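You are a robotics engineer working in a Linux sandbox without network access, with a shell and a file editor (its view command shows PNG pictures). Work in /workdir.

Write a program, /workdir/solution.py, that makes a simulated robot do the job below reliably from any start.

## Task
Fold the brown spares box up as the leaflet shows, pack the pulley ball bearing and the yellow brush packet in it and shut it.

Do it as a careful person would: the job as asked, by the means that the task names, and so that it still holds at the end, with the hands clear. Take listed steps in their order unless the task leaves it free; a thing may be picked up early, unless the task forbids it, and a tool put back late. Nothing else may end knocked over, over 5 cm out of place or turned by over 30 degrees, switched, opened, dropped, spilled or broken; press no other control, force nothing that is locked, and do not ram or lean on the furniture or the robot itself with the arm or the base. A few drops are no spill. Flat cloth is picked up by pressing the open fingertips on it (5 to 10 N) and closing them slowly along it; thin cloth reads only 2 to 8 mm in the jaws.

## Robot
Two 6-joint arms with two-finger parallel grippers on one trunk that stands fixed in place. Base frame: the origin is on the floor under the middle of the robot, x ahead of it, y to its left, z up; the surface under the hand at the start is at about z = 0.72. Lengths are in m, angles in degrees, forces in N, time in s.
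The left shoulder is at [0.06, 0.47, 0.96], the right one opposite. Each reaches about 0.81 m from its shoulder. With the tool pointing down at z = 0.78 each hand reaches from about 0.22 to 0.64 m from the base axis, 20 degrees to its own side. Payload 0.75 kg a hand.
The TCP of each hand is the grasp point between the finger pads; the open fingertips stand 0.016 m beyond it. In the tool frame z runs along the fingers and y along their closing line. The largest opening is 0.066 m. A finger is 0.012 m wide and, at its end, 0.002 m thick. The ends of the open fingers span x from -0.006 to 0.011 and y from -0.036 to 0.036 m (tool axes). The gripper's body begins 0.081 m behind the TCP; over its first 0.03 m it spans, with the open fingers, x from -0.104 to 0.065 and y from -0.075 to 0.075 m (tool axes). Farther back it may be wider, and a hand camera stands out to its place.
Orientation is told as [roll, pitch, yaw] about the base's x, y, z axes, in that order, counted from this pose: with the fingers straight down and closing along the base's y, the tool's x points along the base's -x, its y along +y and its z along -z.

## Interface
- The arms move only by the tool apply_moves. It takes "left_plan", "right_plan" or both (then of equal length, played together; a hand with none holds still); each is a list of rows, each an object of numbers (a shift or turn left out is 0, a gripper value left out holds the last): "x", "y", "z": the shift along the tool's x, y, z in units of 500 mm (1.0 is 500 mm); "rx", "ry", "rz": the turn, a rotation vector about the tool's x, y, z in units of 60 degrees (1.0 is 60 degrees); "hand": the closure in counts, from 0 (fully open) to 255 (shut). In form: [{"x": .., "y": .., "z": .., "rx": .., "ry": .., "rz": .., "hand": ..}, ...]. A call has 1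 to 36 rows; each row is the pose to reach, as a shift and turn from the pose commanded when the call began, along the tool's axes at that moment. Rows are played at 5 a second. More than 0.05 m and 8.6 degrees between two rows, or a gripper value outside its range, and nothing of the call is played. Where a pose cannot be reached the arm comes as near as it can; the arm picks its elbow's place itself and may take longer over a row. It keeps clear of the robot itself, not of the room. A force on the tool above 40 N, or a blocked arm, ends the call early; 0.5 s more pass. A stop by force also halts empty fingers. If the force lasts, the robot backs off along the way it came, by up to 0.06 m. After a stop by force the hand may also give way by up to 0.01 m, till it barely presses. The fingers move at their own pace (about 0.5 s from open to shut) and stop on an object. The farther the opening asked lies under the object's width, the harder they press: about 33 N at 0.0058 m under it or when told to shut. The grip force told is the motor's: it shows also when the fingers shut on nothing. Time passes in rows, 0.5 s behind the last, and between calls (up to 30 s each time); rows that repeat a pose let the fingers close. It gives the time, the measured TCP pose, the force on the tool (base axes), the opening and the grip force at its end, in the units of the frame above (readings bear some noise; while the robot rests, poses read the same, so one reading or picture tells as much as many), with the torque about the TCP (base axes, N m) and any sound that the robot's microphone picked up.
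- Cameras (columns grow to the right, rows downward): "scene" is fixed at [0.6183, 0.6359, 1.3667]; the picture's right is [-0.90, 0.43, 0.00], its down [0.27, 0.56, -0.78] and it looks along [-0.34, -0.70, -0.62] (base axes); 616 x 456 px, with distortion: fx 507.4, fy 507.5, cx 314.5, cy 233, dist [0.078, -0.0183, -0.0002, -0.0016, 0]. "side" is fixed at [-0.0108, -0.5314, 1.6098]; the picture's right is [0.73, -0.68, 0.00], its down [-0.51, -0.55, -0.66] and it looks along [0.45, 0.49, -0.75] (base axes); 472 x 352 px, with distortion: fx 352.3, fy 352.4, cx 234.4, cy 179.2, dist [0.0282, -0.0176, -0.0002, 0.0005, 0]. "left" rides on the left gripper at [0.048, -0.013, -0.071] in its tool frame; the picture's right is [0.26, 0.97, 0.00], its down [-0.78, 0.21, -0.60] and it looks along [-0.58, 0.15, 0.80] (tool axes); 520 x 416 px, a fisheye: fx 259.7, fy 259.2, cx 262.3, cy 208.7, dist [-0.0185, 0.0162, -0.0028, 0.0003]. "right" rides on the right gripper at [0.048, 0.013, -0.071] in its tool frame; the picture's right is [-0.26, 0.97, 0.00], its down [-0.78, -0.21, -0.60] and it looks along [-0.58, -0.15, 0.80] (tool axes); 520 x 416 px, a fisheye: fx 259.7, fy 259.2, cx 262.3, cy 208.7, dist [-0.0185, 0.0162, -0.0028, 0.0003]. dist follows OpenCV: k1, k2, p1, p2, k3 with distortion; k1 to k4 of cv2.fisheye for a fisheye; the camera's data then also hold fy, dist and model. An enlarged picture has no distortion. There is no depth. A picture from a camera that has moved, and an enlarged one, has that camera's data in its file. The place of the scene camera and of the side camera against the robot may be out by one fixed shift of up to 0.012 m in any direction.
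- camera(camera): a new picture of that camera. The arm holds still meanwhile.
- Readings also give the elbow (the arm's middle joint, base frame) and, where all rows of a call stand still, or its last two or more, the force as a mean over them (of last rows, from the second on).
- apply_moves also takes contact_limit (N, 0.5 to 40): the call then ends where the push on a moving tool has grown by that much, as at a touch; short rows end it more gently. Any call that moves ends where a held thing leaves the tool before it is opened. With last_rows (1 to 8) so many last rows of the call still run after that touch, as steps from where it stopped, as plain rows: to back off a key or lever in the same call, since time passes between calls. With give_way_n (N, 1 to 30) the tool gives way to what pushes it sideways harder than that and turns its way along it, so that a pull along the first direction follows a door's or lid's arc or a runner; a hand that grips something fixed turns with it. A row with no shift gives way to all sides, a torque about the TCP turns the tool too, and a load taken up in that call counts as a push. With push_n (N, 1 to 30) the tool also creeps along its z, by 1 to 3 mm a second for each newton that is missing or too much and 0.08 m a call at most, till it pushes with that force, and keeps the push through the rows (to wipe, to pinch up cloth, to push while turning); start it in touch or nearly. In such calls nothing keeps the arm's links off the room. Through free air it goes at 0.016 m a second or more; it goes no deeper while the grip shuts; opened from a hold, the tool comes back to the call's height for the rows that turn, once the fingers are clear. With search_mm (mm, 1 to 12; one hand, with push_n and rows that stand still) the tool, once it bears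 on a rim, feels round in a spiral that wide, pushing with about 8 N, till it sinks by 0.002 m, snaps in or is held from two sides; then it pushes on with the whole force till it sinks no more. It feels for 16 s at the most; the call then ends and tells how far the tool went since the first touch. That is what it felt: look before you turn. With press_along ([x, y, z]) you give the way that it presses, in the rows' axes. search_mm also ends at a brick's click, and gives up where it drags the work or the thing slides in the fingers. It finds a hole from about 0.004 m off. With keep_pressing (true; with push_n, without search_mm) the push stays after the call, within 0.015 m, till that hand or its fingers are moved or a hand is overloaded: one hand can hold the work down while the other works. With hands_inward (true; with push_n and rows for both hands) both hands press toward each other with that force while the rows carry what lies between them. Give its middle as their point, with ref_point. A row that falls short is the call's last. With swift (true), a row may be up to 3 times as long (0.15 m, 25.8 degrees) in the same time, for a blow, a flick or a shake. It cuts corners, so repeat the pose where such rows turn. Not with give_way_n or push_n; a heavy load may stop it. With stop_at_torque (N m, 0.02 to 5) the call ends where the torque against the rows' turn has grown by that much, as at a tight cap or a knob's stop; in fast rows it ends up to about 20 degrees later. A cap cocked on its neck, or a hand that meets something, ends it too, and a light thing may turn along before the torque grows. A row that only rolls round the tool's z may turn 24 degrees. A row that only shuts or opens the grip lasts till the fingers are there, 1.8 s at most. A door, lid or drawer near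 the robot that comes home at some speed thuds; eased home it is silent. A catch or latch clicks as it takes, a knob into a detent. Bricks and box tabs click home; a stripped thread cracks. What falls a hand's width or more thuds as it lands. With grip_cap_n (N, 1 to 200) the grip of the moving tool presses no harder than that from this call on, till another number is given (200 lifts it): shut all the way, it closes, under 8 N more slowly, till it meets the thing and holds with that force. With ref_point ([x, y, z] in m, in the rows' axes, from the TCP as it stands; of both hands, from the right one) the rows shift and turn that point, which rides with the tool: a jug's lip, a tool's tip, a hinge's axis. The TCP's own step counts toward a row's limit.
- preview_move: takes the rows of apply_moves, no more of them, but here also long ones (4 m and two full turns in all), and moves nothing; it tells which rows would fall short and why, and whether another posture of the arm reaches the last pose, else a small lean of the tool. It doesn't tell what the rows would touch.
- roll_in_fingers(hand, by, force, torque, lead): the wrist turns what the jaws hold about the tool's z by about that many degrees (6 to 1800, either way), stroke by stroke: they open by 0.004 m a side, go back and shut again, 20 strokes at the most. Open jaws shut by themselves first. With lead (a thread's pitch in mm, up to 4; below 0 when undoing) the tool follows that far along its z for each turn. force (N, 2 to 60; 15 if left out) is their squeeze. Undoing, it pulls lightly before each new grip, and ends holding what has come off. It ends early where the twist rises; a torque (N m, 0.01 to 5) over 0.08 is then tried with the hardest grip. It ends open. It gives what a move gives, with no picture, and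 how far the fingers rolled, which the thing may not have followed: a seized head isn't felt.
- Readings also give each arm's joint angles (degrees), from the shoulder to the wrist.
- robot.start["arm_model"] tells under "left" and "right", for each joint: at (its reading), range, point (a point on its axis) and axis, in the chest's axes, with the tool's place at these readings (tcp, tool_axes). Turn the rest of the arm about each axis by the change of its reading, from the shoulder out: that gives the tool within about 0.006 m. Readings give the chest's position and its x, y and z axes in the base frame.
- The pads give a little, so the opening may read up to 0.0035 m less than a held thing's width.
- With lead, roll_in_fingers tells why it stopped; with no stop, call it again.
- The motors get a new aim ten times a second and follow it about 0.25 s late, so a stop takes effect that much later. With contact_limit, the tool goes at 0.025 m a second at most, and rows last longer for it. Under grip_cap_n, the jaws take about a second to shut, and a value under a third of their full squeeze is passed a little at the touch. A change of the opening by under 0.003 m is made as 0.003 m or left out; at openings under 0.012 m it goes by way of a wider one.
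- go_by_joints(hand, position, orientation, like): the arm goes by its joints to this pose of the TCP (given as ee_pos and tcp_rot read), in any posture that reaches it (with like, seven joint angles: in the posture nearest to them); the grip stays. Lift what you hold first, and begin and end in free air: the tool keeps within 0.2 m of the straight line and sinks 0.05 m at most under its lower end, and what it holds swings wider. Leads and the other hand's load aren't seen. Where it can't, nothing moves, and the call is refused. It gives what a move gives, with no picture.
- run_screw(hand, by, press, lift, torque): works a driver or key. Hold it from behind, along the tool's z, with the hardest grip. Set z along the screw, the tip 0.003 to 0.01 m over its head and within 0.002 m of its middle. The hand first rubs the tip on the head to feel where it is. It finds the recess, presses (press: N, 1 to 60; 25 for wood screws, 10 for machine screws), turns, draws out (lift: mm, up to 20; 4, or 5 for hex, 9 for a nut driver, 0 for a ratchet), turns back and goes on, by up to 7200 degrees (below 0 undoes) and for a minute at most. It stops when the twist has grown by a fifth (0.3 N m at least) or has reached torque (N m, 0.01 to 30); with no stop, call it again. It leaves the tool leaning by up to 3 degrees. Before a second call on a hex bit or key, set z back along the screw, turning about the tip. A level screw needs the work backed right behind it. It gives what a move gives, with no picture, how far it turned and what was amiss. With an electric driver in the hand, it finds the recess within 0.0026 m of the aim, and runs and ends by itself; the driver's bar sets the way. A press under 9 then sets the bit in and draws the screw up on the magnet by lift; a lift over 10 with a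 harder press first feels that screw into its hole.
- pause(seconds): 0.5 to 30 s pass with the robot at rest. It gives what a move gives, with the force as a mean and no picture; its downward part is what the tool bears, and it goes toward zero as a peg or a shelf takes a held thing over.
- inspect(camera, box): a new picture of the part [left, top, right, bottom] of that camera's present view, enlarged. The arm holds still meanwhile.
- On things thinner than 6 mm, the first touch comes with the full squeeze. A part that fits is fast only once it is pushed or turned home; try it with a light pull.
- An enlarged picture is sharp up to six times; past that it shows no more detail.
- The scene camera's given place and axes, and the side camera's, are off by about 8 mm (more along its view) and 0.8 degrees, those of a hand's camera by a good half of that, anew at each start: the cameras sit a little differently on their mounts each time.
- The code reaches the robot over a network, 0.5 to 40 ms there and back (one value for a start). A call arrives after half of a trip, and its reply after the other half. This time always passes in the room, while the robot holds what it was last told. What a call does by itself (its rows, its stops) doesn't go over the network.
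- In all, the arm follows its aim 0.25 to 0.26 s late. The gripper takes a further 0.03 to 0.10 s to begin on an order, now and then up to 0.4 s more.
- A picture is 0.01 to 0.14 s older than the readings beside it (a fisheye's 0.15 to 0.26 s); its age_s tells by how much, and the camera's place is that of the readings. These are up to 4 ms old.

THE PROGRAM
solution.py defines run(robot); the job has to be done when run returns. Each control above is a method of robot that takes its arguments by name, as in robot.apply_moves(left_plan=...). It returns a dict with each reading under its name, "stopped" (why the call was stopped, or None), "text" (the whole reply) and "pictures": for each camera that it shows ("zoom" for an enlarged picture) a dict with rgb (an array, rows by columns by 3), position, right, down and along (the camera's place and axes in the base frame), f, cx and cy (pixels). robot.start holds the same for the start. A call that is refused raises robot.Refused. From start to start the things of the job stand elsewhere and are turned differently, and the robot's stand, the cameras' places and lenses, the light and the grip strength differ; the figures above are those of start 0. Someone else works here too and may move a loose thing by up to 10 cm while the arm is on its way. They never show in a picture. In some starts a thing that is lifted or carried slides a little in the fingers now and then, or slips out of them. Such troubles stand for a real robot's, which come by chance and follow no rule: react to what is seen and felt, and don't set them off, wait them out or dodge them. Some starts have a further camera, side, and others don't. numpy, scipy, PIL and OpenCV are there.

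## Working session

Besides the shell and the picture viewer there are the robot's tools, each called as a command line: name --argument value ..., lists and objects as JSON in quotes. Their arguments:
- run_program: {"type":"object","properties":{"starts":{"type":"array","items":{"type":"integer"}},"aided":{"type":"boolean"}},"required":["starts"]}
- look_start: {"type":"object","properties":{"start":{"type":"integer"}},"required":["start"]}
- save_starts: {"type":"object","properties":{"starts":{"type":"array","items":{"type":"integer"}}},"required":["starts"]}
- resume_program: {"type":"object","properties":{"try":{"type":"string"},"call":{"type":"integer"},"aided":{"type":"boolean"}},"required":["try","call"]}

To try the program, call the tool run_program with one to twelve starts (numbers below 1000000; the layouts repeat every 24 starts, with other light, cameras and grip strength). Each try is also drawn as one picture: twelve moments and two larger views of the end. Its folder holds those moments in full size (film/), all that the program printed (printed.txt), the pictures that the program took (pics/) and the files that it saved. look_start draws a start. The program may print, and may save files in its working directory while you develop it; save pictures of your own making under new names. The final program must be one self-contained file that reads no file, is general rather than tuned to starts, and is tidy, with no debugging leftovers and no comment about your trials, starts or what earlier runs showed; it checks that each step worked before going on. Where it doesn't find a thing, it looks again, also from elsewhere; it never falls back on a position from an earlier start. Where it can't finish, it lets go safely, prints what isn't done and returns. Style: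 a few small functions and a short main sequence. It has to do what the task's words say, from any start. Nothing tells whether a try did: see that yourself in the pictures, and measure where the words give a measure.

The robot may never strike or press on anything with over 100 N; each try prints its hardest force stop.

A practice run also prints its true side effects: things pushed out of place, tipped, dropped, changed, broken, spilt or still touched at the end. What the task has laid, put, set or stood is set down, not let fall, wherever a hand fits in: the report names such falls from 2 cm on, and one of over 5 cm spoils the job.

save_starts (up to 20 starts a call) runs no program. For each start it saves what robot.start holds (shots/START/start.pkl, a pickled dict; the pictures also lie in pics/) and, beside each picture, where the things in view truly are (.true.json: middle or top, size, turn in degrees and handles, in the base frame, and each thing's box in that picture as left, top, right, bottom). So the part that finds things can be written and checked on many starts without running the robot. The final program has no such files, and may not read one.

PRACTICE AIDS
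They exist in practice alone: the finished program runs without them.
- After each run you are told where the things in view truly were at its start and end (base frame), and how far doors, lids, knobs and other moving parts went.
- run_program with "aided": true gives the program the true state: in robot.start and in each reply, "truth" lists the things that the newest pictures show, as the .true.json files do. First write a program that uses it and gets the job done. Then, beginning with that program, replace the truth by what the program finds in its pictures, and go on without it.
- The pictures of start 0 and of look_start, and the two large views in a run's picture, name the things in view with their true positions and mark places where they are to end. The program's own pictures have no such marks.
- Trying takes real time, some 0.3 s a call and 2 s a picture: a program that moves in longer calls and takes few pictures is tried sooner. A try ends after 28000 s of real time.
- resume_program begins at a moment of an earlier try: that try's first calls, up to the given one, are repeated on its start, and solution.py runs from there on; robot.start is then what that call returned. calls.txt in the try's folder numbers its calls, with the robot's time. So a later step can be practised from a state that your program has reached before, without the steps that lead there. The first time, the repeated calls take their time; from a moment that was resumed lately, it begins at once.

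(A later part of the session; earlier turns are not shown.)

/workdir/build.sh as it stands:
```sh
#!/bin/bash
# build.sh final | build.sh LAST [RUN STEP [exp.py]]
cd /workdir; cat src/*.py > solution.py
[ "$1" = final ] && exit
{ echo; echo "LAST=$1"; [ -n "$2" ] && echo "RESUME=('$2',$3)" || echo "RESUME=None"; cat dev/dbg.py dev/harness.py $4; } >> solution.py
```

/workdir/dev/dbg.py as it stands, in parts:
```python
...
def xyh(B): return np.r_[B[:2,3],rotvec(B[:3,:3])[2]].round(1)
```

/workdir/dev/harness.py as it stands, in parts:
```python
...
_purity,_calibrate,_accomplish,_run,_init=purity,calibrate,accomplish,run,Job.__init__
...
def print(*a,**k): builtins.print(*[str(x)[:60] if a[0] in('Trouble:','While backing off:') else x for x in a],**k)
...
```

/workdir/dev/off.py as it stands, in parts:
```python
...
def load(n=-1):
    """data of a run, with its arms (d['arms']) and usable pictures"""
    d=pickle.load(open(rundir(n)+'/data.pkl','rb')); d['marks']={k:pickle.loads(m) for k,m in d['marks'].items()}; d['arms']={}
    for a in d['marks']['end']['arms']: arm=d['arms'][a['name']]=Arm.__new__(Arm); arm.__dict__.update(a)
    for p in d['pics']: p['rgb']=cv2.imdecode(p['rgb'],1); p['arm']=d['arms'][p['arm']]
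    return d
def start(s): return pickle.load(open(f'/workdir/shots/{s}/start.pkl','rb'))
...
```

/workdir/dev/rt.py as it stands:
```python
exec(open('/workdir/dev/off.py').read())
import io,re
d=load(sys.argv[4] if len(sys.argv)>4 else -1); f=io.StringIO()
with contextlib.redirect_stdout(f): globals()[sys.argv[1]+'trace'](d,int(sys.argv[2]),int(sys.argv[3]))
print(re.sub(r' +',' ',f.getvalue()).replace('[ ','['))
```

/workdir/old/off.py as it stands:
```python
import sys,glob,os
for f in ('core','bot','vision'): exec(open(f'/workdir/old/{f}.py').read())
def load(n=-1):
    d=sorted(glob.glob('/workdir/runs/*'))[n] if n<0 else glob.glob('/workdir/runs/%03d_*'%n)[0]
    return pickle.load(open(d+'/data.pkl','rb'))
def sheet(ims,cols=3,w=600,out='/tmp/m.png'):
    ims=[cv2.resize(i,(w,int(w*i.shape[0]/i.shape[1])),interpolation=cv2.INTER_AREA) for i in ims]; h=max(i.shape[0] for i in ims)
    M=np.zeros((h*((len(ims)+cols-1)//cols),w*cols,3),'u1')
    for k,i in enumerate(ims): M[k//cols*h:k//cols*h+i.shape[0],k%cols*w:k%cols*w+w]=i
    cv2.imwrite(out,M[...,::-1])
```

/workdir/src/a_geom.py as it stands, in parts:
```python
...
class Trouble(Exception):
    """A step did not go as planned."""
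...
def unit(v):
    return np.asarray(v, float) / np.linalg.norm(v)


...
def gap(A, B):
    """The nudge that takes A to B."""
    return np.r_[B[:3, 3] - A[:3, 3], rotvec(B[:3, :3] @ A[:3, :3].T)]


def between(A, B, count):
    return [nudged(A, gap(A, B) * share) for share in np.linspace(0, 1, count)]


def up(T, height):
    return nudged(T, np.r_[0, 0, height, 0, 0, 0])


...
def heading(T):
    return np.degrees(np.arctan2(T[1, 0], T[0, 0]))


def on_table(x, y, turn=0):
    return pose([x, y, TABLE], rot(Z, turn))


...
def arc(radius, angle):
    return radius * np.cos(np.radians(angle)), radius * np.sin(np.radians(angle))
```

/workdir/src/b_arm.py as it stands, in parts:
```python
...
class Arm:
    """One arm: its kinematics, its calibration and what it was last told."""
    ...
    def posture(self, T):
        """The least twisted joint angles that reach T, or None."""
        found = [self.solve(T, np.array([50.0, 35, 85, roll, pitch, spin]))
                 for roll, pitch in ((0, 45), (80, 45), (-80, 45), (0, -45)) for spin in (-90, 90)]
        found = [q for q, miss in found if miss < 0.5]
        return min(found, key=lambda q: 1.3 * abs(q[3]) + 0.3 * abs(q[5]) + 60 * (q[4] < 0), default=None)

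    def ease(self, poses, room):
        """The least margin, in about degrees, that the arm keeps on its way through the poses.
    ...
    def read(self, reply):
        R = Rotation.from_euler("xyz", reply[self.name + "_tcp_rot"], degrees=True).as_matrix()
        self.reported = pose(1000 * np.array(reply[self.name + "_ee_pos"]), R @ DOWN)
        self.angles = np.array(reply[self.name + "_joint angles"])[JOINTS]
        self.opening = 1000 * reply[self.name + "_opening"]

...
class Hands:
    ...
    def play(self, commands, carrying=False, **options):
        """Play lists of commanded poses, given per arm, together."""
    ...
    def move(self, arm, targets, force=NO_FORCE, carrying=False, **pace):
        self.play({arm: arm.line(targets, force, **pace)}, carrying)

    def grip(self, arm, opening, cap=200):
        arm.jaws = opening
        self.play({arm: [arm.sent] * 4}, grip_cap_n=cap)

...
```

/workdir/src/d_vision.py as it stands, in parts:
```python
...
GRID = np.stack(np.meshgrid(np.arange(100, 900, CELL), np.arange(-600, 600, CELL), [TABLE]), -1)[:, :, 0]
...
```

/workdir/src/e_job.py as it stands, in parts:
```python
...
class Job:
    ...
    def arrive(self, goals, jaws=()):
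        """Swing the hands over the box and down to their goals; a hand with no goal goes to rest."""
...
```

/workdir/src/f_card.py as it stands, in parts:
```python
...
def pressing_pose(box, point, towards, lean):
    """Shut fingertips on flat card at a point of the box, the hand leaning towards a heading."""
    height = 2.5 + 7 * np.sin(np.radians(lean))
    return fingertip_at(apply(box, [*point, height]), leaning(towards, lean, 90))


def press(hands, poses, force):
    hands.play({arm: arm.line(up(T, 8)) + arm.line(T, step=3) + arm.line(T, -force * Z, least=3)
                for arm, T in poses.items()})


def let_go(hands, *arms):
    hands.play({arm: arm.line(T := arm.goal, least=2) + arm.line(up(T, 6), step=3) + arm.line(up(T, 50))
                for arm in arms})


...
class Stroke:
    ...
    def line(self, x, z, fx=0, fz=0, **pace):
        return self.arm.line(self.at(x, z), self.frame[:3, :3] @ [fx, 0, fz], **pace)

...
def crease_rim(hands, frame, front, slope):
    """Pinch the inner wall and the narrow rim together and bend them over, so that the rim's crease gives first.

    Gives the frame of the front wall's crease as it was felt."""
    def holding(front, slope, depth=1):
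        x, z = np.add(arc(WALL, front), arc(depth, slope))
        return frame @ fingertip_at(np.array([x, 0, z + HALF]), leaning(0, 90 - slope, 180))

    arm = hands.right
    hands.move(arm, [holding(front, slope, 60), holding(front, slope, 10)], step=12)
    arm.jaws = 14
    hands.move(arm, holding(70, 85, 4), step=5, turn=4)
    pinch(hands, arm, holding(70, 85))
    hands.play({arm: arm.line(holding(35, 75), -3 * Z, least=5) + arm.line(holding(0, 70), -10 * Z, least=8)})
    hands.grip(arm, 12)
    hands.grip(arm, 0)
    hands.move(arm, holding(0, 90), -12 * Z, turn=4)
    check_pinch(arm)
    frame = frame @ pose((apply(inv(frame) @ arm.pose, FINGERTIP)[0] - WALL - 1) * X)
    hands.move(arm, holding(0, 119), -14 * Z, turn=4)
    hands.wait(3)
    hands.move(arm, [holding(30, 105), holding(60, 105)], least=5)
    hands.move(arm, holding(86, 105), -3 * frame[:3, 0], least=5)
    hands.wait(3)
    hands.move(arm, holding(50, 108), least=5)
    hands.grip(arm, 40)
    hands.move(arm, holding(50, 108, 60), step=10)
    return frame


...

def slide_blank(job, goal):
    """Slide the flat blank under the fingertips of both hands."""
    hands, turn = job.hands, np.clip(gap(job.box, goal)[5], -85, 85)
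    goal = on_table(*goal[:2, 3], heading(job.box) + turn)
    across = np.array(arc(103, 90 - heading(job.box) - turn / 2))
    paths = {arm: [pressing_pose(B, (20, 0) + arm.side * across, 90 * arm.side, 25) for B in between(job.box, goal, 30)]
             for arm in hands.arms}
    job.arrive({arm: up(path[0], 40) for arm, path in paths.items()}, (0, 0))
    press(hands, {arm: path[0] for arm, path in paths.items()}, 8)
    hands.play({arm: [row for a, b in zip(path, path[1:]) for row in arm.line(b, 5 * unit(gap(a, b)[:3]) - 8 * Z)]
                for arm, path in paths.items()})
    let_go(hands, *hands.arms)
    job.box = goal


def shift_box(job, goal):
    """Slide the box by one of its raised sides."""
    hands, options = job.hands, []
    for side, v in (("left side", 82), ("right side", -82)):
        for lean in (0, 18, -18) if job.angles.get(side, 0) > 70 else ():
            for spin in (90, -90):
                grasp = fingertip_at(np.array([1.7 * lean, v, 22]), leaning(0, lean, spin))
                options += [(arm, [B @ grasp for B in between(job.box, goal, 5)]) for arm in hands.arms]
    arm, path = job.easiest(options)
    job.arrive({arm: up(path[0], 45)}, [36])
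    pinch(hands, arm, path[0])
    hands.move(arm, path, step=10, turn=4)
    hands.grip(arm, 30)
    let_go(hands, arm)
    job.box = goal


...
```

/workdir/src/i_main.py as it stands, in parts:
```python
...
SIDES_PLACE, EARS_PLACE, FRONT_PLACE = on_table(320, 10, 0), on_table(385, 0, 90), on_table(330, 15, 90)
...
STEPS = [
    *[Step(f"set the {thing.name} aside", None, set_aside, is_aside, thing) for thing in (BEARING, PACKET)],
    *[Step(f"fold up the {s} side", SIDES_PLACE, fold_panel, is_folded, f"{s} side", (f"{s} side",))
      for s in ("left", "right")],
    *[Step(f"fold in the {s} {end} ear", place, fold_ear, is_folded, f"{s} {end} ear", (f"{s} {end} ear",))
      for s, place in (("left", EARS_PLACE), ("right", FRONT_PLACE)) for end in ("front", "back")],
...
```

```bash
cd /workdir && cat dev/harness.py dev/dbg.py dev/e_roll.py dev/r.sh; cat dev/dry.py; cat /tmp/dry3.py; ls runs | tail -8
```

```text
class Spy:
    """wraps the robot: keeps truth, pictures and a call count"""
    def __init__(s,robot):
        s.r=robot; s.start=robot.start; s.Refused=robot.Refused; s.truth={}; s.pics=[]; s.n=0; s.log=[]; s.job=None; s.marks={}; s.note(robot.start,'start',{})
    def note(s,r,name,kw):
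        for t in r.get('truth',[]): s.truth[t['name'].replace('brown spares box ','')]=t
        s.last=r if 'left_ee_pos' in r else s.last
        e=dict({k:v for k,v in r.items() if k not in('pictures','truth','text','arm_model')},call=name,n=s.n)
        if s.job: e['goal']={a.name:(a.goal,np.array(a.force),a.offset) for a in s.job.hands.arms}
        if s.truth: e['truth']=(xyh(truth_box(s.truth)[0]),truth_box(s.truth)[1],s.truth['brown spares box']['tilt'])
        s.log.append(e)
        for k in('heard','stopped'):
            if r.get(k): print('  * call',s.n,k,r[k][11:75] if k=='stopped' else r[k])
        for k in r:
            if 'short' in k: print('  * call',s.n,k,r[k])
    def __getattr__(s,name):
        def call(**kw):
            r=getattr(s.r,name)(**kw); s.n+=1; s.note(r,name,kw); return r
        return call
    def mark(s,name):
        j=s.job; st={k:v for k,v in j.__dict__.items() if k not in('hands','things','top','room')}
        s.marks[name]=pickle.dumps(dict(arms=[a.__dict__ for a in j.hands.arms],truth=s.truth,n=s.n,job=st,things={t.name:T for t,T in j.things.items()}))
def _wrap(cls,name,after):
    f=getattr(cls,name)
    def g(self,*a,**k):
        r=f(self,*a,**k); after(self,r,*a,**k); return r
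    setattr(cls,name,g)
_ROBOT=None; _LAST={}
def _picture(h,p,arm): _ROBOT.pics.append(dict(p,rgb=cv2.imencode('.png',p['rgb'])[1],arm=arm.name,n=_ROBOT.n,truth=dict(_ROBOT.truth)))
def _look(j,r,changed=()):
    tr=_ROBOT.truth; ta=truth_box(tr)[1] if tr else {}
    show=[n for n in j.angles if n in changed or abs(j.angles[n]-ta.get(n,j.angles[n]))>4]
    print('  #%d look'%_ROBOT.n,xyh(j.box),('off %s'%(xyh(j.box)-xyh(truth_box(tr)[0])).round(1) if tr else ''),'pur %.2f'%_LAST['purity'],' '.join('%s=%.0f'%(short(n),j.angles[n])+('(%.0f)'%ta[n] if n in ta else '') for n in show))
def _spot(j,ok,thing,pics):
    t=_ROBOT.truth.get(THINGNAME[thing.name]); T=j.things.get(thing)
    print('  #%d spot'%_ROBOT.n,thing.name,'%.2f'%max(thing.sight(p,j.top&seen_steeply(p))[0] for p in pics),xyh(T) if ok else 'NO',('off %s %.0f'%((T[:2,3]-np.array(t['centre'][:2])*1000).round(1),(heading(T)-t['yaw']+90)%180-90 if thing is PACKET else 0) if ok and t else ''))
def _survey(j,r):
    print('  #%d survey'%_ROBOT.n,xyh(j.box),('off %s'%(xyh(j.box)-xyh(truth_box(_ROBOT.truth)[0])).round(1) if _ROBOT.truth else ''),'misfit',np.round(_LAST['misfit'],1))
_wrap(Hands,'picture',_picture); _wrap(Job,'look',_look); _wrap(Job,'spot',_spot); _wrap(Job,'survey',_survey)
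_purity,_calibrate,_accomplish,_run,_init=purity,calibrate,accomplish,run,Job.__init__
import builtins
def print(*a,**k): builtins.print(*[str(x)[:60] if a[0] in('Trouble:','While backing off:') else x for x in a],**k)
def purity(*a): _LAST['purity']=_purity(*a); return _LAST['purity']
def calibrate(*a): r=_calibrate(*a); _LAST['misfit']=r[1]; return r
def _jinit(j,robot): _init(j,robot); robot.job=j
Job.__init__=_jinit
def accomplish(job,step):
    k=[s.what for s in STEPS].index(step.what)
    if k>LAST: return False
    _ROBOT.mark(k); print('STEP',k,step.what,'call',_ROBOT.n,'t=%.0f'%_ROBOT.last['clock']); sys.stdout.flush()
    return _accomplish(job,step)
def resumed(spy,run,k):
    import glob
    d=pickle.load(open(glob.glob('/workdir/runs/%s*'%run)[0]+'/data.pkl','rb')); m=pickle.loads(d['marks'][k])
    h=Hands.__new__(Hands); h.robot=spy; h.arms=[]; h.clicks=0
    for a in m['arms']: arm=Arm.__new__(Arm); arm.__dict__.update(a); h.arms.append(arm)
    h.left,h.right=h.arms; j=spy.job=Job.__new__(Job); j.bends={}; j.__dict__.update(m['job']); j.hands=h; j.top,j.room=d['maps']
    j.things={t:m['things'][t.name] for t in(BEARING,PACKET)}; spy.n=m['n']; spy.truth={**m['truth'],**spy.truth} if spy.truth else {}
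    return j
import sys
def run(robot):
    global _ROBOT
    with open('log.txt','w') as f, contextlib.redirect_stdout(f):
        spy=_ROBOT=Spy(robot); t0=time.time()
        try:
            if RESUME:
                j=resumed(spy,*RESUME)
                if 'experiment' in globals(): experiment(j)
                else:
                    for st in STEPS[RESUME[1]:]:
                        if not accomplish(j,st): print('Not done',st.what); break
                    j.arrive({})
            else: _run(spy)
        except Exception: traceback.print_exc(file=f)
        print('calls',spy.n,'sim',round(spy.last['clock']),'real',round(time.time()-t0),'cpu',round(time.process_time()),time.strftime('%H:%M:%S'))
        if spy.truth: print('END',' '.join('%s=%.0f'%(short(n),a) for n,a in truth_box(spy.truth)[1].items()))
        if spy.job: spy.mark('end'); pickle.dump(dict(log=spy.log,pics=spy.pics,marks=spy.marks,maps=(spy.job.top,spy.job.room)),open('data.pkl','wb'))
import pickle, json, time, contextlib, traceback
np.set_printoptions(suppress=True,linewidth=200)
TRUTHNAME={'front':'front wall','rim':'wall top','inner':'inner wall','back':'back wall','lid':'lid','flap':'lid flap'}
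for w in('left ','right '): TRUTHNAME.update({w+'side':w+'side',w+'front ear':w+'front ear',w+'back ear':w+'back ear',w+'wing':w+'lid wing'})
THINGNAME={'bearing':'pulley ball bearing','packet':'yellow brush packet'}
def short(n): return ''.join(w[0] for w in n.split()).upper() if ' ' in n else n
def truth_box(tr):
    b=tr['brown spares box']; return on_table(b['centre'][0]*1000,b['centre'][1]*1000,b['yaw']+90),{n:tr[t]['now'] for n,t in TRUTHNAME.items() if t in tr}
def xyh(B): return np.r_[B[:2,3],rotvec(B[:3,:3])[2]].round(1)


def experiment(j):
    tried(j,lambda: roll_wall(j,0)); j.look(("front","rim","inner"))
#!/bin/bash
# r.sh FIRST LAST [RUN]: compact roll trace
cd /workdir; python dev/rt.py roll $1 $2 $3 2>&1 | sed -e 's/hinge.*edge/e/' -e 's/lead //' -e 's/trail/t/' -e 's/\[3[0-9][0-9] \(-\?[0-9]*\) [0-9]*\] t /y\1 t/' -e 's/ ear / E/' | cut -c1-130
exec(open('/workdir/dev/off.py').read()); exec(open('/workdir/dev/clear.py').read())
_cmd=Arm.command
def _c(self,q,force):
    T=_cmd(self,q,force); return (q.copy(),T)
Arm.command=_c
LEAFS=((435,-228,-73),(500,-220,-80),(550,-210,-93),(585,-50,-85),(590,-115,-94),(615,10,-90),(600,60,-46))
LEAF=[inv(on_table(*c)) for c in LEAFS]
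def leaflet(P):
    out=[]
    for T in LEAF:
        p=apply(T,P); out.append(np.sqrt(np.maximum(-p[:,0],0)**2+np.maximum((0.36*p[:,2]-p[:,1])*.94,0)**2+np.maximum(p[:,2]-265,0)**2).min())
    return min(out)
class DryHands(Hands):
    def __init__(s,job):
        st=start(3); s.job=job; s.left,s.right=s.arms=Arm(st,'left'),Arm(st,'right'); s.clear(); s.every=3; s.clicks=0; s.held=1.7
        for a in s.arms: a.angles=PARK.copy(); a.reset(None); a.sent=(PARK,None); a.unsure=False
    def clear(s): s.m=dict(hands=999,platform=999,leaflet=999,limit=999,q4=999,table=999,card=999,transit=999); s.rows=0; s.where={}; s.transit=False
    def wait(s,t): s.rows+=5*t
    def picture(s,arm): s.rows+=4
    def low(s,k,v,a):
        if v<s.m[k]: s.m[k]=v; s.where[k]=(a.name[0],round(s.rows/5),a.forward(a.angles)[:3,3].round().tolist())
    def play(s,commands,carrying=False,**kw):
        if not any(commands.values()): return
        n=max(map(len,commands.values())); s.rows+=n+3; s.clicks+=1
        for i in sorted(set(range(0,n,s.every))|{n-1}):
            for a,c in commands.items():
                if c: a.sent=c[min(i,len(c)-1)]; a.angles=a.sent[0]; a.opening=a.jaws or s.held
            C=[cloud(a,a.angles,a.jaws) for a in s.arms]; A=[np.vstack(c) for c in C]
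            s.low('hands',dist(A[0][::2],A[1][::2]),s.left); card=card_cloud(s.job.box,s.job.angles) if s.job.angles else []
            for a,P,c in zip(s.arms,A,C):
                if a not in commands: continue
                s.low('platform',platform(P),a); s.low('leaflet',leaflet(P),a); s.low('limit',margin(a,a.angles),a)
                s.low('table',c[1][:,2].min()-720,a); s.low('card',dist(card,c[1]),a)
                if s.transit: s.low('transit',dist(card,c[0]),a)
                if a.goal[2,3]<760: s.low('q4',abs(a.angles[4]),a)
def sorted_out(p): return p
class DryJob(Job):
    def __init__(s,box,bearing=(393,183),packet=(416,-233,-55),leaves=LEAFS[1:]):
        s.box=on_table(*box); s.angles={}; s.bends={}; s.hands=DryHands(s); s.locked=False; s.things={BEARING:on_table(*bearing),PACKET:on_table(*packet)}
        s.top=GRID[...,0]>200; s.room=distance_to(filled(np.array([apply(on_table(*c),[[0,0,0],[400,0,0],[400,300,0],[0,300,0]]) for c in leaves])))
    def arrive(s,*a): s.hands.transit=True; Job.arrive(s,*a); s.hands.transit=False
    def look(s,changed=()):
        s.angles={**dict.fromkeys(changed,-10),**s.angles}
        x,y=np.clip(blank_shape(s.box,s.angles).mean((0,1))[:2],(300,-60),(385,75)); s.view({a:(x-10,y+a.side*115) for a in s.hands.arms})
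    def spot(s,*a): return True
    def run(s,tag,f,*a):
        h=s.hands; h.clear(); t=time.process_time()
        try: f(*a); e=''
        except Trouble as x: e='!! '+str(x)
        print('%-28s'%tag,' '.join('%s=%.0f'%kv for kv in h.m.items()),'t=%.0f'%(h.rows/5),{k:v for k,v in h.where.items() if h.m[k]<dict(limit=4,q4=12,table=10).get(k,10)} or '',e)
    def step(s,st):
        s.hands.held=st.subject.width if isinstance(st.subject,Thing) else 1.7
        if st.done(s,st.subject): return
        if st.place is not None and apart(s.box,st.place)>18: s.run('  bring',bring_box,s,st.place)
        def go():
            st.act(s,st.subject)
            if st.subject=='front': s.angles.update(rim=14,inner=14)
            s.find(st.subject) if isinstance(st.subject,Thing) else s.look(st.creases)
        s.run(st.what,go)
Stroke.tip=lambda s: apply(inv(s.frame)@s.arm.goal,FINGERTIP+s.finger*s.opening/2*Y)[::2]
exec(open('/workdir/dev/dry.py').read())
Arm.pose=property(lambda s:s.forward(s.angles))
ALL=list(LEAF)
for k in range(3):
  for x in (335,322):
    LEAF[:]=[ALL[k]]
    j=DryJob((x,12,90)); j.angles={'left side':87,'right side':87,'left front ear':89,'left back ear':89,'right front ear':89,'right back ear':89}
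    j.angles.update(front=40,rim=10,inner=5)
    j.run('roll %d %d'%(k,x),roll_wall,j,0)
070_start51
070_start52
070_start54
070_start57
070_start65
070_start69
071_start26
072_start26
```

```bash
cd /workdir && dev/r.sh 262 280
```

```text
265 [52 102] [50 106] t [110 86] F [0 4] op60 | 34 4 27 E88 e [54 60] y18 t0 
266 [52 102] [50 106] t [110 86] F [-1 3] op60 | 34 4 27 E88 e [53 61] y18 t0 
267 [11 48] [10 49] t [62 16] F [6 4] op60 | 34 4 27 E88 e [53 61] y18 t0 
268 [7 41] [5 43] t [22 40] F [12 2] op14 | 62 4 27 E88 e [19 79] y18 t0 
269 [6 40] [4 40] t [21 39] F [11 4] op14 | 63 4 27 E88 e [18 79] y18 t0 
270 [12 39] [10 39] t [14 39] F [9 4] op2 | 71 7 14 E88 e [13 82] y18 t0 
271 [39 2] [36 3] t [42 1] F [-1 17] op3 | -0 50 29 E88 e [51 42] y18 t0 
272 [33 6] [32 5] t [44 2] F [-2 18] op12 | 4 26 32 E88 e [62 40] y18 t0 
273 [38 4] [35 4] t [44 1] F [3 3] op6 | 0 34 32 E88 e [60 39] y18 t0 
274 [39 3] [38 4] t [44 1] F [3 -2] op6 | 0 31 35 E88 e [60 39] y18 t0 
275 [23 11] [29 7] t [48 2] F [-1 -1] op26 | 14 22 31 E88 e [58 49] y18 t0 
276 [35 42] [37 40] t [60 33] F [-9 -8] op26 | 14 22 31 E88 e [58 49] y18 t0 
277 [34 84] [37 80] t [59 75] F [-2 -8] op26 | 14 22 31 E88 e [58 49] y18 t0 
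278 [34 84] [37 80] t [59 75] F [-2 -7] op26 | 14 22 31 E88 e [58 49] y18 t0 
279 [42 106] [37 80] t [67 98] F [-1 -7] op26 | 14 22 31 E88 e [58 49] y18 t0 
280 [43 123] [42 124] t [68 115] F [-1 -8] op26 | 14 22 31 E88 e [58 49] y18 t0 
```

```bash
cd /workdir && cat runs/072_start26/log.txt; sed -n 268,278p runs/072_start26/calls.txt | cut -c1-400; dev/r.sh 269 280 071; cat dev/rt.py
```

```text
  * call 273 stopped row 1 (right hand): the force on the tool passed its limit at 40
Trouble: stopped in row 1 (right hand): the force on the tool passed 
  #285 look [340.2  19.3  89.7] off [ 1.2  1.3 -0.3] pur 0.99 front=18(14) rim=-3(22) inner=50(31)
calls 285 sim 603 real 55 cpu 1 00:05:59
END front=14 rim=22 inner=31 back=0 lid=-0 flap=-0 LS=85 LFE=88 LBE=86 LW=0 RS=86 RFE=90 RBE=86 RW=0
268 582.3 s apply_moves
269 583.0 s apply_moves
270 584.5 s apply_moves
271 587.6 s apply_moves
272 589.1 s apply_moves
273 589.9 s apply_moves
274 590.8 s apply_moves
275 591.9 s apply_moves
276 593.2 s apply_moves
277 594.5 s apply_moves
278 595.6 s go_by_joints
Traceback (most recent call last):
  File "/workdir/dev/rt.py", line 3, in <module>
    d=load(sys.argv[4] if len(sys.argv)>4 else -1); f=io.StringIO()
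  File "<string>", line 6, in load
  File "<string>", line 3, in rundir
IndexError: list index out of range
exec(open('/workdir/dev/off.py').read())
import io,re
d=load(sys.argv[4] if len(sys.argv)>4 else -1); f=io.StringIO()
with contextlib.redirect_stdout(f): globals()[sys.argv[1]+'trace'](d,int(sys.argv[2]),int(sys.argv[3]))
print(re.sub(r' +',' ',f.getvalue()).replace('[ ','['))
```

```bash
cd /workdir && head -30 dev/off.py | cut -c1-220; dev/r.sh 269 280 071_start26; python - <<'E'
exec(open('/workdir/dev/off.py').read())
d=load('072_start26')
for e in d['log']:
    if e['n'] in(271,272,273,274): print(e['n'],e.get('stopped'),e['right_force'],e['right_opening'],e['right_gripper_force'],e['right_ee_pos'])
E
```

```text
import sys,glob,os,pickle,json,time
for f in sorted(glob.glob('/workdir/src/*.py'))+['/workdir/dev/dbg.py']: exec(compile(open(f).read(),f,'exec'))
def rundir(n=-1): return sorted(glob.glob('/workdir/runs/*'))[n] if isinstance(n,int) else glob.glob('/workdir/runs/%s'%n)[0]
def load(n=-1):
    """data of a run, with its arms (d['arms']) and usable pictures"""
    d=pickle.load(open(rundir(n)+'/data.pkl','rb')); d['marks']={k:pickle.loads(m) for k,m in d['marks'].items()}; d['arms']={}
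    for a in d['marks']['end']['arms']: arm=d['arms'][a['name']]=Arm.__new__(Arm); arm.__dict__.update(a)
    for p in d['pics']: p['rgb']=cv2.imdecode(p['rgb'],1); p['arm']=d['arms'][p['arm']]
    return d
def start(s): return pickle.load(open(f'/workdir/shots/{s}/start.pkl','rb'))
def sheet(ims,cols=3,w=600,out='/tmp/m.png'):
    ims=[cv2.resize(i,(w,int(w*i.shape[0]/i.shape[1])),interpolation=cv2.INTER_AREA if i.shape[1]>w else cv2.INTER_CUBIC) for i in ims]; h=max(i.shape[0] for i in ims)
    M=np.zeros((h*((len(ims)+cols-1)//cols),w*cols,3),'u1')
    for k,i in enumerate(ims): M[k//cols*h:k//cols*h+i.shape[0],k%cols*w:k%cols*w+w]=i
    cv2.imwrite(out,M[...,::-1])
def overlay(p,box,ang,k=2):
    im=cv2.resize(p['rgb'],None,fx=k,fy=k,interpolation=cv2.INTER_CUBIC); F=box@panel_frames(ang)
    for u in project(p,p['arm'].eye(p['readings']),placed(F[OWNER],SPOTS)): cv2.circle(im,tuple(((u+.5)*k).astype(int).clip(-9999,9999).tolist()),1,(255,255,255),-1)
    return im
def trace(d,first,last,names='lr',keys=()):
    """fingertip middle (actual, goal) in the true box frame per call"""
    for e in d['log']:
        if first<=e['n']<=last and 'left_opening' in e:
            B=on_table(*e['truth'][0]) if 'truth' in e else np.eye(4); out=[]
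            for a in d['arms'].values():
                if a.name[0] in names: a.read(e); out+=[a.name[0],apply(inv(B)@a.pose,FINGERTIP).round().astype(int),apply(inv(B)@e['goal'][a.name][0],FINGERTIP).round().astype(int),'F',(B[:3,:3].T@e[a.name+'_force']).ro
            print(e['n'],*out,*([e['truth'][0].round().astype(int),'tilt',e['truth'][2],[round(e['truth'][1][k]) for k in keys]] if 'truth' in e else []))
def rubs(d,name,first,last):
    """polar tip of the outer finger about the true crease"""
    f=FOLDS[name]; a=d['arms'][f.worker]; out=[]
269 [6 39] [4 40] t [20 38] F [12 4] op14 | 64 4 27 E88 e [16 79] y18 t0 
270 [11 39] [10 39] t [14 39] F [6 5] op2 | 72 7 13 E88 e [13 82] y18 t0 
271 [38 3] [36 3] t [42 1] F [-3 18] op3 | -0 50 28 E88 e [51 42] y18 t0 
272 [33 6] [32 5] t [45 1] F [-2 18] op12 | 4 27 31 E88 e [62 40] y18 t0 
273 [39 3] [36 3] t [42 2] F [-1 19] op4 | -0 47 32 E88 e [51 42] y18 t0 
274 [38 3] [35 3] t [42 3] F [9 19] op4 | -0 66 32 E88 e [37 44] y18 t0 
275 [38 4] [37 2] t [41 6] F [14 24] op3 | -0 91 36 E88 e [17 38] y18 t0 
276 [38 3] [37 2] t [41 5] F [11 22] op3 | -0 92 35 E88 e [17 38] y18 t0 
277 [22 35] [17 36] t [25 35] F [16 3] op2 | 51 48 12 E88 e [11 73] y17 t0 
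278 [3 44] [1 41] t [5 44] F [20 5] op2 | 82 20 6 E88 e [-8 82] y18 t0 
279 [2 43] [1 41] t [4 44] F [17 4] op2 | 84 20 5 E89 e [-9 82] y18 t0 
280 [25 33] [24 32] t [27 34] F [-17 -5] op2 | 46 57 7 E89 e [13 71] y18 t0 

271 None [4.2, 1.0, 17.0] 0.0034 31.8 [0.3397, -0.0889, 0.7369]
272 None [2.7, 1.6, 18.5] 0.0124 0.0 [0.3399, -0.088, 0.7381]
273 stopped in row 1 (right hand): the force on the tool passed its limit at 40 N (the readings are from after the stop); the commanded pose is now the measured one [-1.4, -2.6, 2.7] 0.0062 1.8 [0.3403, -0.0902, 0.7372]
274 None [-2.0, -3.0, -1.6] 0.0062 1.8 [0.3407, -0.0904, 0.7374]
```

```bash
cd /workdir && cat > /tmp/sl.py <<'E'
exec(open('/workdir/dev/off.py').read())
st=start(3); arms=Arm(st,'left'),Arm(st,'right'); room=np.full(GRID.shape[:2],999.)
for s in range(24):
    t=json.load(open(glob.glob(f'/workdir/shots/{s}/pics/*scene.true.json')[0])); t=t if isinstance(t,list) else t.get('things',t)
    b=[x for x in t if x['name']=='brown spares box'][0]; box=on_table(b['centre'][0]*1000,b['centre'][1]*1000,b['yaw']+90)
    goal=SIDES_PLACE; turn=np.clip(gap(box,goal)[5],-85,85); goal=on_table(*goal[:2,3],heading(box)+turn)
    across=np.array(arc(103,90-heading(box)-turn/2)); out=[]
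    for tow,lean in((90,25),(125,35)):
      for arm in arms:
        path=[pressing_pose(B,(20,0)+arm.side*across,tow*arm.side,lean) for B in between(box,goal,4)]
        q=arm.posture(path[0]); out.append((round(arm.ease(path,room)),None if q is None else round(q[2])))
    print(s,xyh(box).round(),out)
E
python /tmp/sl.py; cat src/c_blank.py
```

```text
0 [343.  21.   9.] [(14, 111), (13, 100), (2, 125), (-413, 114)]
1 [364. -24.   7.] [(14, 99), (13, 104), (-4, 113), (-307, 118)]
2 [382. 117. -28.] [(11, 108), (17, 80), (-673, 123), (-338, 95)]
3 [324. -33.  -2.] [(13, 103), (13, 115), (-999, None), (0, 128)]
4 [358. 149.  28.] [(15, 128), (9, 59), (0, 142), (-2906, 78)]
5 [298. -29.  26.] [(9, 114), (11, 113), (-3610, 124), (-1241, 126)]
6 [332. -19.   9.] [(14, 107), (13, 109), (-1, 119), (-413, 122)]
7 [327. -17. -39.] [(10, 97), (10, 120), (-1137, 111), (-999, None)]
8 [334. -76.   7.] [(14, 94), (13, 118), (-2467, 107), (-307, 131)]
9 [330.  73. -21.] [(11, 115), (15, 99), (-451, 129), (-3116, 111)]
10 [331.  -1.  30.] [(12, 114), (11, 101), (-999, None), (-1423, 115)]
11 [ 367. -107.   21.] [(16, 84), (12, 111), (-8, 99), (-1008, 126)]
12 [279.  65. -24.] [(11, 123), (5, 109), (-570, 135), (-3358, 119)]
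13 [357.  23. -33.] [(10, 99), (15, 106), (-915, 114), (-2, 119)]
14 [354. -36. -20.] [(12, 92), (15, 114), (-161, 107), (-1, 127)]
15 [316. -63. -20.] [(12, 94), (11, 125), (-1228, 107), (-3, 137)]
16 [357.  27.  15.] [(15, 111), (12, 95), (2, 125), (-718, 109)]
17 [329. -14.  19.] [(13, 110), (12, 107), (-999, None), (-913, 120)]
18 [429. 135.  29.] [(16, 112), (-999, None), (0, 128), (-3095, 66)]
19 [399. -20.  81.] [(14, 107), (4, 77), (-999, None), (-5076, 96)]
20 [377. -39.   9.] [(14, 94), (13, 103), (-6, 109), (-413, 118)]
21 [377.  69.  29.] [(16, 116), (11, 77), (0, 130), (-1644, 94)]
22 [300.  51.  29.] [(9, 128), (11, 97), (-999, None), (-257, 110)]
23 [326. -35. -27.] [(11, 96), (11, 120), (-687, 110), (-2, 132)]
# ---------------------------------------------------------------- the blank

HALF = 1.5   # half the card's thickness, and the height of the creases


def panel_table():
    """name: (parent, a point on the crease, crease axis, convex outline when flat)."""
    def across(u0, v0, u1, v1):
        return [(u0, v0), (u0, -v0), (u1, -v1), (u1, v1)]

    panels = {
        "floor": (None, (0, 0), X, across(-61.5, 81.5, 61.5, 81.5)),
        "front": ("floor", (-61.5, 0), Y, across(-100.6, 82.9, -61.5, 82.9)),
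        "rim": ("front", (-100.6, 0), Y, across(-107.4, 79, -100.6, 79)),
        "inner": ("rim", (-107.4, 0), Y, across(-144, 75.8, -107.4, 78.6)),
        "back": ("floor", (61.5, 0), -Y, across(61.5, 81.5, 100.6, 81.5)),
        "lid": ("back", (100.6, 0), -Y, across(100.6, 78.2, 213.5, 78.2)),
        "flap": ("lid", (213.5, 0), -Y, across(213.5, 72.7, 244.5, 60.8))}
    for s, side in ((1, "left "), (-1, "right ")):
        for name, parent, (u, v), axis, outline in (
                ("side", "floor", (0, 81.5), s * X, [(-58.5, 120.6), (-58.5, 81.5), (58.5, 81.5), (58.5, 120.6)]),
                ("front ear", side + "side", (-58.2, 0), Y,
                 [(-108.2, 108.4), (-108.2, 84.8), (-58.2, 84.8), (-58.2, 118.7), (-88.1, 118.7)]),
                ("back ear", side + "side", (58.2, 0), -Y,
                 [(58.2, 119), (58.2, 85.3), (104.2, 85.3), (104.2, 109), (84.3, 119)]),
                ("wing", "lid", (0, 77), s * X, [(106.6, 77), (207, 77), (194.9, 108.6), (140.8, 108.6),
                                                 (128.7, 102.3), (118.7, 95.7), (111.8, 89.4), (107.8, 83.5)]),
                ("tab", "inner", (0, 0), Y, [(-146.8, 60.3), (-146.8, 29.5), (-144, 27.5), (-144, 62.1)])):
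            panels[side + name] = (parent, (u, s * v), axis, [(a, s * b) for a, b in outline[::s]])
    return panels


PANELS = panel_table()
CORNERS = np.array([[(u, v, HALF) for u, v in (outline + outline[-1:] * 4)[:8]] for *_, outline in PANELS.values()])


def panel_frames(angles):
    """Pose of every panel in the box frame, for crease angles given by name."""
    frames = {None: np.eye(4)}
    for name, (parent, point, axis, _) in PANELS.items():
        angle = angles.get(name, 0)
        frames[name] = frames[parent] @ about(np.array([*point, HALF]), axis, angle) if angle else frames[parent]
    return np.array([frames[name] for name in PANELS])


def outlines():
    """Points along the outlines (panel, place, direction, outward normal) and each panel's half planes."""
    samples, planes = [], []
    for index, (_, _, _, outline) in enumerate(PANELS.values()):
        corners = np.array(outline)
        edges = np.roll(corners, -1, 0) - corners
        lengths = np.linalg.norm(edges, axis=1)
        along = edges / lengths[:, None]
        outward = np.c_[along[:, 1], -along[:, 0]]
        planes.append((outward, (outward * corners).sum(1)))
        for corner, edge, count, a, o in zip(corners, edges, (lengths / 5).astype(int), along, outward):
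            samples += [[index, *(corner + edge * (k + 0.5) / count), HALF, *a, 0, *o, 0] for k in range(count)]
    samples = np.array(samples)
    return samples[:, 0].astype(int), samples[:, 1:4], samples[:, 4:7], samples[:, 7:], planes


OWNER, SPOTS, ALONG, OUTWARD, PLANES = outlines()


def placed(frames, points):
    return np.einsum("nij,nj->ni", frames[:, :3, :3], points) + frames[:, :3, 3]


def blank_shape(box, angles):
    """The corners of every panel."""
    frames = box @ panel_frames(angles)
    return np.einsum("nij,nkj->nki", frames[:, :3, :3], CORNERS) + frames[:, None, :3, 3]


def first_hit(frames, eye, points, grow=0.0):
    """The share of the way from eye to each point at which the ray first meets card (inf if never)."""
    share = np.full(len(points), np.inf)
    for frame, (normals, limits) in zip(frames, PLANES):
        local = inv(frame)
        origin = apply(local, eye)
        rays = apply(local, points) - origin
        t = (HALF + np.sign(origin[2] - HALF) * HALF - origin[2]) / (rays[:, 2] + 1e-9)
        inside = ((origin[:2] + t[:, None] * rays[:, :2]) @ normals.T <= limits + grow).all(1)
        share = np.where(inside & (t > 0), np.minimum(share, t), share)
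    return share
```

```bash
cd /workdir && cat src/d_vision.py
```

```text
# ---------------------------------------------------------------- seeing

CELL = 2.0
GRID = np.stack(np.meshgrid(np.arange(100, 900, CELL), np.arange(-600, 600, CELL), [TABLE]), -1)[:, :, 0]
TALL = 22                    # height of the bearing and of the packet
SEAL_RADIUS = 22
PACKET_CORNERS = np.array([[(x, y, z) for x, y in ((28, 19), (-28, 19), (-28, -19), (28, -19))] for z in (0, TALL)])
PACKET_FACES = np.array([PACKET_CORNERS[1]] + [PACKET_CORNERS[[0, 0, 1, 1], [k - 1, k, k, k - 1]] for k in range(4)])


def camera_pose(picture):
    return from_axes(picture["position"], [picture["right"], picture["down"], picture["along"]])


def project(picture, camera, points):
    """Pixels of points in a hand camera's fisheye picture."""
    p = apply(inv(camera), points)
    radius = np.hypot(p[..., 0], p[..., 1]) + 1e-9
    theta = np.minimum(np.arctan2(radius, p[..., 2]), 1.5)
    scale = theta * np.polyval([*picture["dist"][::-1], 1], theta ** 2) / radius
    return p[..., :2] * scale[..., None] * [picture["f"], picture["fy"]] + [picture["cx"], picture["cy"]]


def sample(image, pixels):
    return cv2.remap(image, pixels[..., 0].astype("f4"), pixels[..., 1].astype("f4"), cv2.INTER_LINEAR)


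def cells(points):
    """Column and row of points in the maps of the table."""
    return (points[..., :2] - GRID[0, 0, :2]) / CELL


def filled(polygons):
    """A map that is 1 inside convex polygons."""
    mask = np.zeros(GRID.shape[:2], "i1")
    for corners in np.rint(16 * cells(polygons)).astype("i4"):
        cv2.fillConvexPoly(mask, corners, 1, shift=4)
    return mask


def distance_to(mask):
    """A map of the distance to a region, below zero inside it."""
    return CELL * (distance_transform_edt(mask == 0) - distance_transform_edt(mask != 0))


def read_map(values, points):
    return map_coordinates(values, cells(np.reshape(points, (-1, 3))).T[::-1], order=0, mode="nearest")


def overhead(picture, height=0):
    """The picture's red, green and blue as maps of the level at a height above the table."""
    return sample(picture["rgb"], project(picture, picture["pose"], GRID + height * Z)).transpose(2, 0, 1)


def without_fingers(picture, arm):
    """The picture with the hand's own fingers blacked out."""
    rgb = picture["rgb"].copy()
    for side in (1, -1):
        finger = np.array([(x, side * (arm.opening / 2 + y), 18 - d) for d in range(0, 90, 8)
                           for x in (-6 - 0.32 * d, min(9 + 0.3 * d, 28)) for y in (0.08 * d - 2, 4 + 0.36 * d)])
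        cv2.fillConvexPoly(rgb, cv2.convexHull(project(picture, arm.camera @ arm.mount, finger).astype("i4")), 0)
    return dict(picture, rgb=rgb)


def sorted_out(picture):
    """The picture in units of the table's colour, with maps of bare table, white paper, card and yellow."""
    picture = dict(picture, pose=picture["arm"].eye(picture["readings"]))
    colours = overhead(picture)
    bluish = (colours[2] > 1.05 * colours[0]) & (colours[2] > 60)
    if bluish.sum() < 500:
        raise Trouble("a picture does not show the table")
    table = np.median(colours[:, bluish], 1)
    red, green, blue = colours / table[:, None, None]
    cool, warm = red < 1.17 * blue, (red > 1.68 * blue) & (red > 0.55)
    yellow = warm & (green > 1.9 * blue)
    return dict(picture, rgb=(picture["rgb"] / table).astype("f4"), table=cool & (blue > 0.48),
                white=~cool & ~warm & (blue > 0.8), card=warm & ~yellow, yellow=yellow)


def table_top(pictures):
    """A map of the table, with all that lies on it."""
    seen = binary_opening(sum(p["table"] for p in pictures) > 1, iterations=10)
    if not seen.any():
        raise Trouble("the table is not to be seen")
    return filled(cv2.convexHull(GRID[seen, :2].astype("f4")).transpose(1, 0, 2)) > 0


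def seen_steeply(picture):
    """The part of the table that the camera looks down on by 30 degrees or more."""
    eye = picture["pose"][:3, 3]
    return np.linalg.norm(GRID - eye, axis=2) < 2 * (eye[2] - TABLE)


def silhouette(polygons, eye):
    """The part of the table that the polygons hide from the eye."""
    return filled(eye + (polygons - eye) * (eye[2] - TABLE) / np.maximum(eye[2] - polygons[..., 2:], 20))


def views_of(colour, pictures, top):
    """For each picture its eye and a map of votes: 1 for the colour, -1 for bare table."""
    return [(p["pose"][:3, 3], (p[colour] & top).astype("i1") - p["table"]) for p in pictures]


def agreement(polygons, views):
    return sum(cv2.sumElems(silhouette(polygons, eye) * votes)[0] for eye, votes in views)


def purity(polygons, views):
    """1 if a shape covers only its own colour, less as bare table shows through it."""
    return agreement(polygons, views) / (50 + agreement(polygons, [(eye, np.abs(votes)) for eye, votes in views]))


def climb(score, x, steps, finest=0.1):
    """The place of the best score near x, found by ever smaller steps along the rows of steps."""
    best, scale = score(x), 1.0
    while scale > finest:
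        before = best
        for step in np.r_[steps, -steps] * scale:
            while (value := score(x + step)) > best:
                best, x = value, x + step
        scale /= 1 if best > before else 2
    return x


def search(shape, views, size, turns):
    """The pose of a shape, looked for all over the table; shape gives polygons for a pose."""
    def score(x):
        return agreement(shape(on_table(*x)), views)

    heat = cv2.GaussianBlur(sum((votes > 0).astype("f4") for _, votes in views), (0, 0), size / 4 / CELL)
    middle = GRID.reshape(-1, 3)[heat.argmax()]
    starts = [np.r_[(middle - shape(on_table(0, 0, turn)).mean((0, 1)))[:2], turn] for turn in turns]
    steps = np.diag([size / 12, size / 12, 8])
    rough = max((climb(score, x, steps, 0.4) for x in starts), key=score)
    return on_table(*climb(score, rough, steps / 4))


def sight_packet(picture, top):
    """How clearly the picture shows the packet (about 1 is clear), and its pose."""
    [(eye, _)] = views = views_of("yellow", [picture], top)
    T = search(lambda T: apply(T, PACKET_FACES), views, 56, (0, 60, 120))
    return agreement(apply(T, PACKET_FACES), views) / (1 + silhouette(apply(T, PACKET_FACES), eye).sum()) / 0.8, T


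def sight_bearing(picture, top):
    """How clearly the picture shows the bearing's red seal (about 1 is clear), and its pose."""
    red, green, blue = overhead(picture, TALL)
    redness = np.minimum(red - green, red - 2 * green + blue) / (red + green + blue + 0.3)
    off_ring = CELL * np.hypot(*np.mgrid[-18:19, -18:19]) - SEAL_RADIUS
    narrow, wide = (np.exp(-(off_ring / width) ** 2) for width in (2.5, 9))
    response = cv2.filter2D(redness, -1, narrow / narrow.sum() - wide / wide.sum()) * top
    return response.max() / 0.04, on_table(*GRID[response >= 0.8 * response.max()].mean(0)[:2], 0)


def find_edges(picture, camera, angles, reach):
    """Match outline points to edges in the picture: their panels, places, pixel normals and pixels."""
    all_frames = panel_frames(angles)
    frames, eye, spots = all_frames[OWNER], camera[:3, 3], SPOTS.copy()
    view = eye - placed(frames, spots)
    distance = np.linalg.norm(view, axis=1)
    facing = (view * frames[:, :3, 2]).sum(1) / distance
    spots[:, 2] += np.sign(facing) * HALF
    points = placed(frames, spots)
    pixels = project(picture, camera, points)
    tangent = project(picture, camera, placed(frames, spots + 0.1 * ALONG)) - pixels
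    normal = np.c_[-tangent[:, 1], tangent[:, 0]] / (np.linalg.norm(tangent, axis=1)[:, None] + 1e-9)
    per_mm = ((project(picture, camera, placed(frames, spots + OUTWARD)) - pixels) * normal).sum(1)
    normal *= np.sign(per_mm)[:, None]
    ok = (np.abs(facing) > 0.15) & (pixels > 6).all(1) & (pixels < np.array(picture["rgb"].shape[1::-1]) - 6).all(1)
    ok &= first_hit(all_frames, eye, points, 1) > 1 - 4 / distance
    for px in (1.5, 5):
        beyond = spots + OUTWARD * np.minimum(px / (np.abs(per_mm) + 1e-6), 15)[:, None]
        ok &= np.isinf(first_hit(all_frames, eye, placed(frames, beyond)))
    owner, spots, pixels, normal = OWNER[ok], spots[ok], pixels[ok], normal[ok]
    if not ok.any():
        return owner, spots, normal, pixels
    s = np.arange(-reach - 8, reach + 8.1, 0.5)
    lines = pixels[:, None] + normal[:, None] * s[:, None]
    red, _, blue = sample(picture["rgb"], lines).transpose(2, 0, 1)
    card, table = red - blue, (red < 1.17 * blue) & (blue > 0.35)
    slope = -gaussian_filter1d(card, 1.6, axis=1, order=1)
    inside, outside = np.roll(card, 5, 1), np.roll(card, -5, 1)
    good = (inside > 0.15) & (outside < 0.4 * inside) & np.roll(maximum_filter1d(table, 9, axis=1), -9, 1)
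    good &= (np.abs(s) <= reach) & (slope == maximum_filter1d(slope, 3, axis=1)) & (slope > 0.05 * inside)
    score = np.where(good, slope / np.maximum(inside, 0.15) / (1 + np.abs(s) / reach), 0)
    rows, best = np.arange(len(score)), np.clip(score.argmax(1), 1, len(s) - 2)
    a, b, c = (slope[rows, best + k] for k in (-1, 0, 1))
    shift = s[best] + 0.25 * (a - c) / np.minimum(a - 2 * b + c, -1e-6)
    ok = score[rows, best] > 0
    return owner[ok], spots[ok], normal[ok], (pixels + normal * shift[:, None])[ok]


def edge_misses(picture, camera, frames, edges):
    owner, spots, normal, pixels = edges
    return ((project(picture, camera, placed(frames[owner], spots)) - pixels) * normal).sum(1)


def fit_edges(pictures, box, angles, camera_doubt=(0.6, 0.2), reaches=(8, 5, 3)):
    """Refine the box's pose and the bent creases' angles; also gives the edges that fit, per picture."""
    doubt = np.r_[4, 4, 2, np.tile(np.repeat(camera_doubt, 3), len(pictures)), np.full(len(angles), 5)]

    def state(x):
        move, nudges, turns = np.split(x * doubt, [3, 3 + 6 * len(pictures)])
        moved = nudged(box, np.r_[move[:2], 0, 0, 0, move[2]])
        cameras = [inv(moved) @ nudged(p["pose"], d) for p, d in zip(pictures, nudges.reshape(-1, 6))]
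        return moved, {name: angles[name] + turn for name, turn in zip(angles, turns)}, cameras

    def misses(x):
        _, now, cameras = state(x)
        frames = panel_frames(now)
        return [edge_misses(p, camera, frames, e) for p, camera, e in zip(pictures, cameras, edges)]

    x = np.zeros(len(doubt))
    for reach in reaches:
        _, now, cameras = state(x)
        edges = [find_edges(p, camera, now, reach) for p, camera in zip(pictures, cameras)]
        for scale in reach / np.array([3, 4.5, 6]):
            miss = np.concatenate(misses(x))
            J = np.array([(np.concatenate(misses(x + 1e-3 * e)) - miss) / 1e-3 for e in np.eye(len(x))])
            weight = 1 / (1 + (miss / scale) ** 2) ** 2 / (4 * scale ** 2 + 1)
            x = x - np.linalg.solve((J * weight) @ J.T + np.eye(len(x)), J @ (weight * miss) + x)
    return *state(x)[:2], [[part[np.abs(miss) < 1] for part in e] for e, miss in zip(edges, misses(x))]


def match_box(views, box, angles, changed=()):
    """From a guess, the pose and crease angles of the box; the changed creases may have any angle."""
    def score(x):
        now = {**angles, **dict(zip(changed, x[3:]))}
        return agreement(blank_shape(on_table(*x[:3]), now), views) - 0.3 * np.abs(x - guess)[3:].sum()

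    guess = np.r_[box[:2, 3], heading(box), [angles[name] for name in changed]]
    steps = np.diag(np.r_[4, 4, 2, np.full(len(changed), 8)])
    steps = np.r_[steps, np.diff(steps[3:], axis=0)]       # one crease up and the next down
    starts = [np.r_[guess[:3], bends] for bends in product(range(0, 120, 18), repeat=len(changed))]
    x = max((climb(score, x, steps, 0.2) for x in [guess] + sorted(starts, key=score)[-2:]), key=score)
    return on_table(*x[:3]), {**angles, **dict(zip(changed, x[3:]))}


def see_box(pictures, top, box, angles, changed):
    """The box's pose and crease angles, or None if no shape fits the pictures."""
    views = views_of("card", pictures, top)
    for lost in (False, True):
        if lost:
            box = search(lambda T: blank_shape(T, angles), views, 300, heading(box) + np.arange(-60, 61, 30))
        found, now, edges = fit_edges(pictures, *match_box(views, box, angles, changed))
        if purity(blank_shape(found, now), views) > 0.95 and sum(len(e[0]) for e in edges) > 40:
            return found, now


def calibrate(arms, shots, box):
    """Set the joint offsets and camera mounts from pictures of the flat blank and their edges.

    Gives the blank's pose and each picture's misfit in pixels."""
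    doubt = np.r_[np.tile([1, 1, 1, 2.5, 2.5, 2.5, 4, 4, 4, 0.6, 0.6, 0.6], 2), 30, 30, 10]
    flat = panel_frames({})

    def install(x):
        d = x * doubt
        for arm, part in zip(arms, (d[:12], d[12:24])):
            arm.offset, arm.mount = part[:6], nudged(np.eye(4), part[6:])
        return nudged(box, np.r_[d[24:26], 0, 0, 0, d[26]])

    def misses(x):
        into_box = inv(install(x))
        return [edge_misses(p, into_box @ p["arm"].eye(p["readings"]), flat, edges) for p, edges in shots]

    x = least_squares(lambda x: np.concatenate([m * 4 / np.sqrt(len(m)) for m in misses(x)] + [x]),
                      np.zeros(len(doubt)), method="lm", xtol=1e-3, ftol=1e-3).x
    misfits = [np.sqrt(np.mean(m ** 2)) for m in misses(x)]
    return install(x), misfits
```

```bash
cd /workdir && python - <<'E'
import re
p='src/f_card.py'; s=open(p).read()
a=s.index('def slide_blank'); b=s.index('def shift_box')
s=s[:a]+'''def slide_blank(job, goal):
    """Slide the flat blank under the fingertips of both hands; if only one gets there, the blank is not turned."""
    hands = job.hands
    for turn in np.clip(gap(job.box, goal)[5], -85, 85), 0:
        way = between(job.box, on_table(*goal[:2, 3], heading(job.box) + turn), 30)
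        across = np.array(arc(103, 90 - heading(job.box) - turn / 2))
        paths = {arm: [pressing_pose(B, (20, 0) + arm.side * across, 90 * arm.side, 25) for B in way]
                 for arm in hands.arms}
        paths = {arm: path for arm, path in paths.items() if arm.ease(path[::7], job.room) > -3}
        if len(paths) == 2:
            break
    if not paths:
        raise Trouble("no hand can get to the blank")
    job.arrive({arm: up(path[0], 40) for arm, path in paths.items()}, (0, 0))
    press(hands, {arm: path[0] for arm, path in paths.items()}, 8)
    hands.play({arm: [row for a, b in zip(path, path[1:]) for row in arm.line(b, 5 * unit(gap(a, b)[:3]) - 8 * Z)]
                for arm, path in paths.items()})
    let_go(hands, *paths)
    job.box = way[-1]


'''+s[b:]
s=s.replace('''+ arm.line(holding(0, 70), -10 * Z, least=8)})
    hands.grip(arm, 12)
    hands.grip(arm, 0)
''','''+ arm.line(holding(0, 70), -10 * Z, least=8)})
    arm.jaws = 12
    hands.move(arm, holding(0, 70), -6 * Z, least=4)
    hands.grip(arm, 0)
''')
open(p,'w').write(s)
E
cat > dev/e_roll.py <<'E'


def experiment(j):
    _accomplish(j,STEPS[9])
E
./build.sh 9 062_start26 9 dev/e_roll.py
```

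```text
(no output)
```

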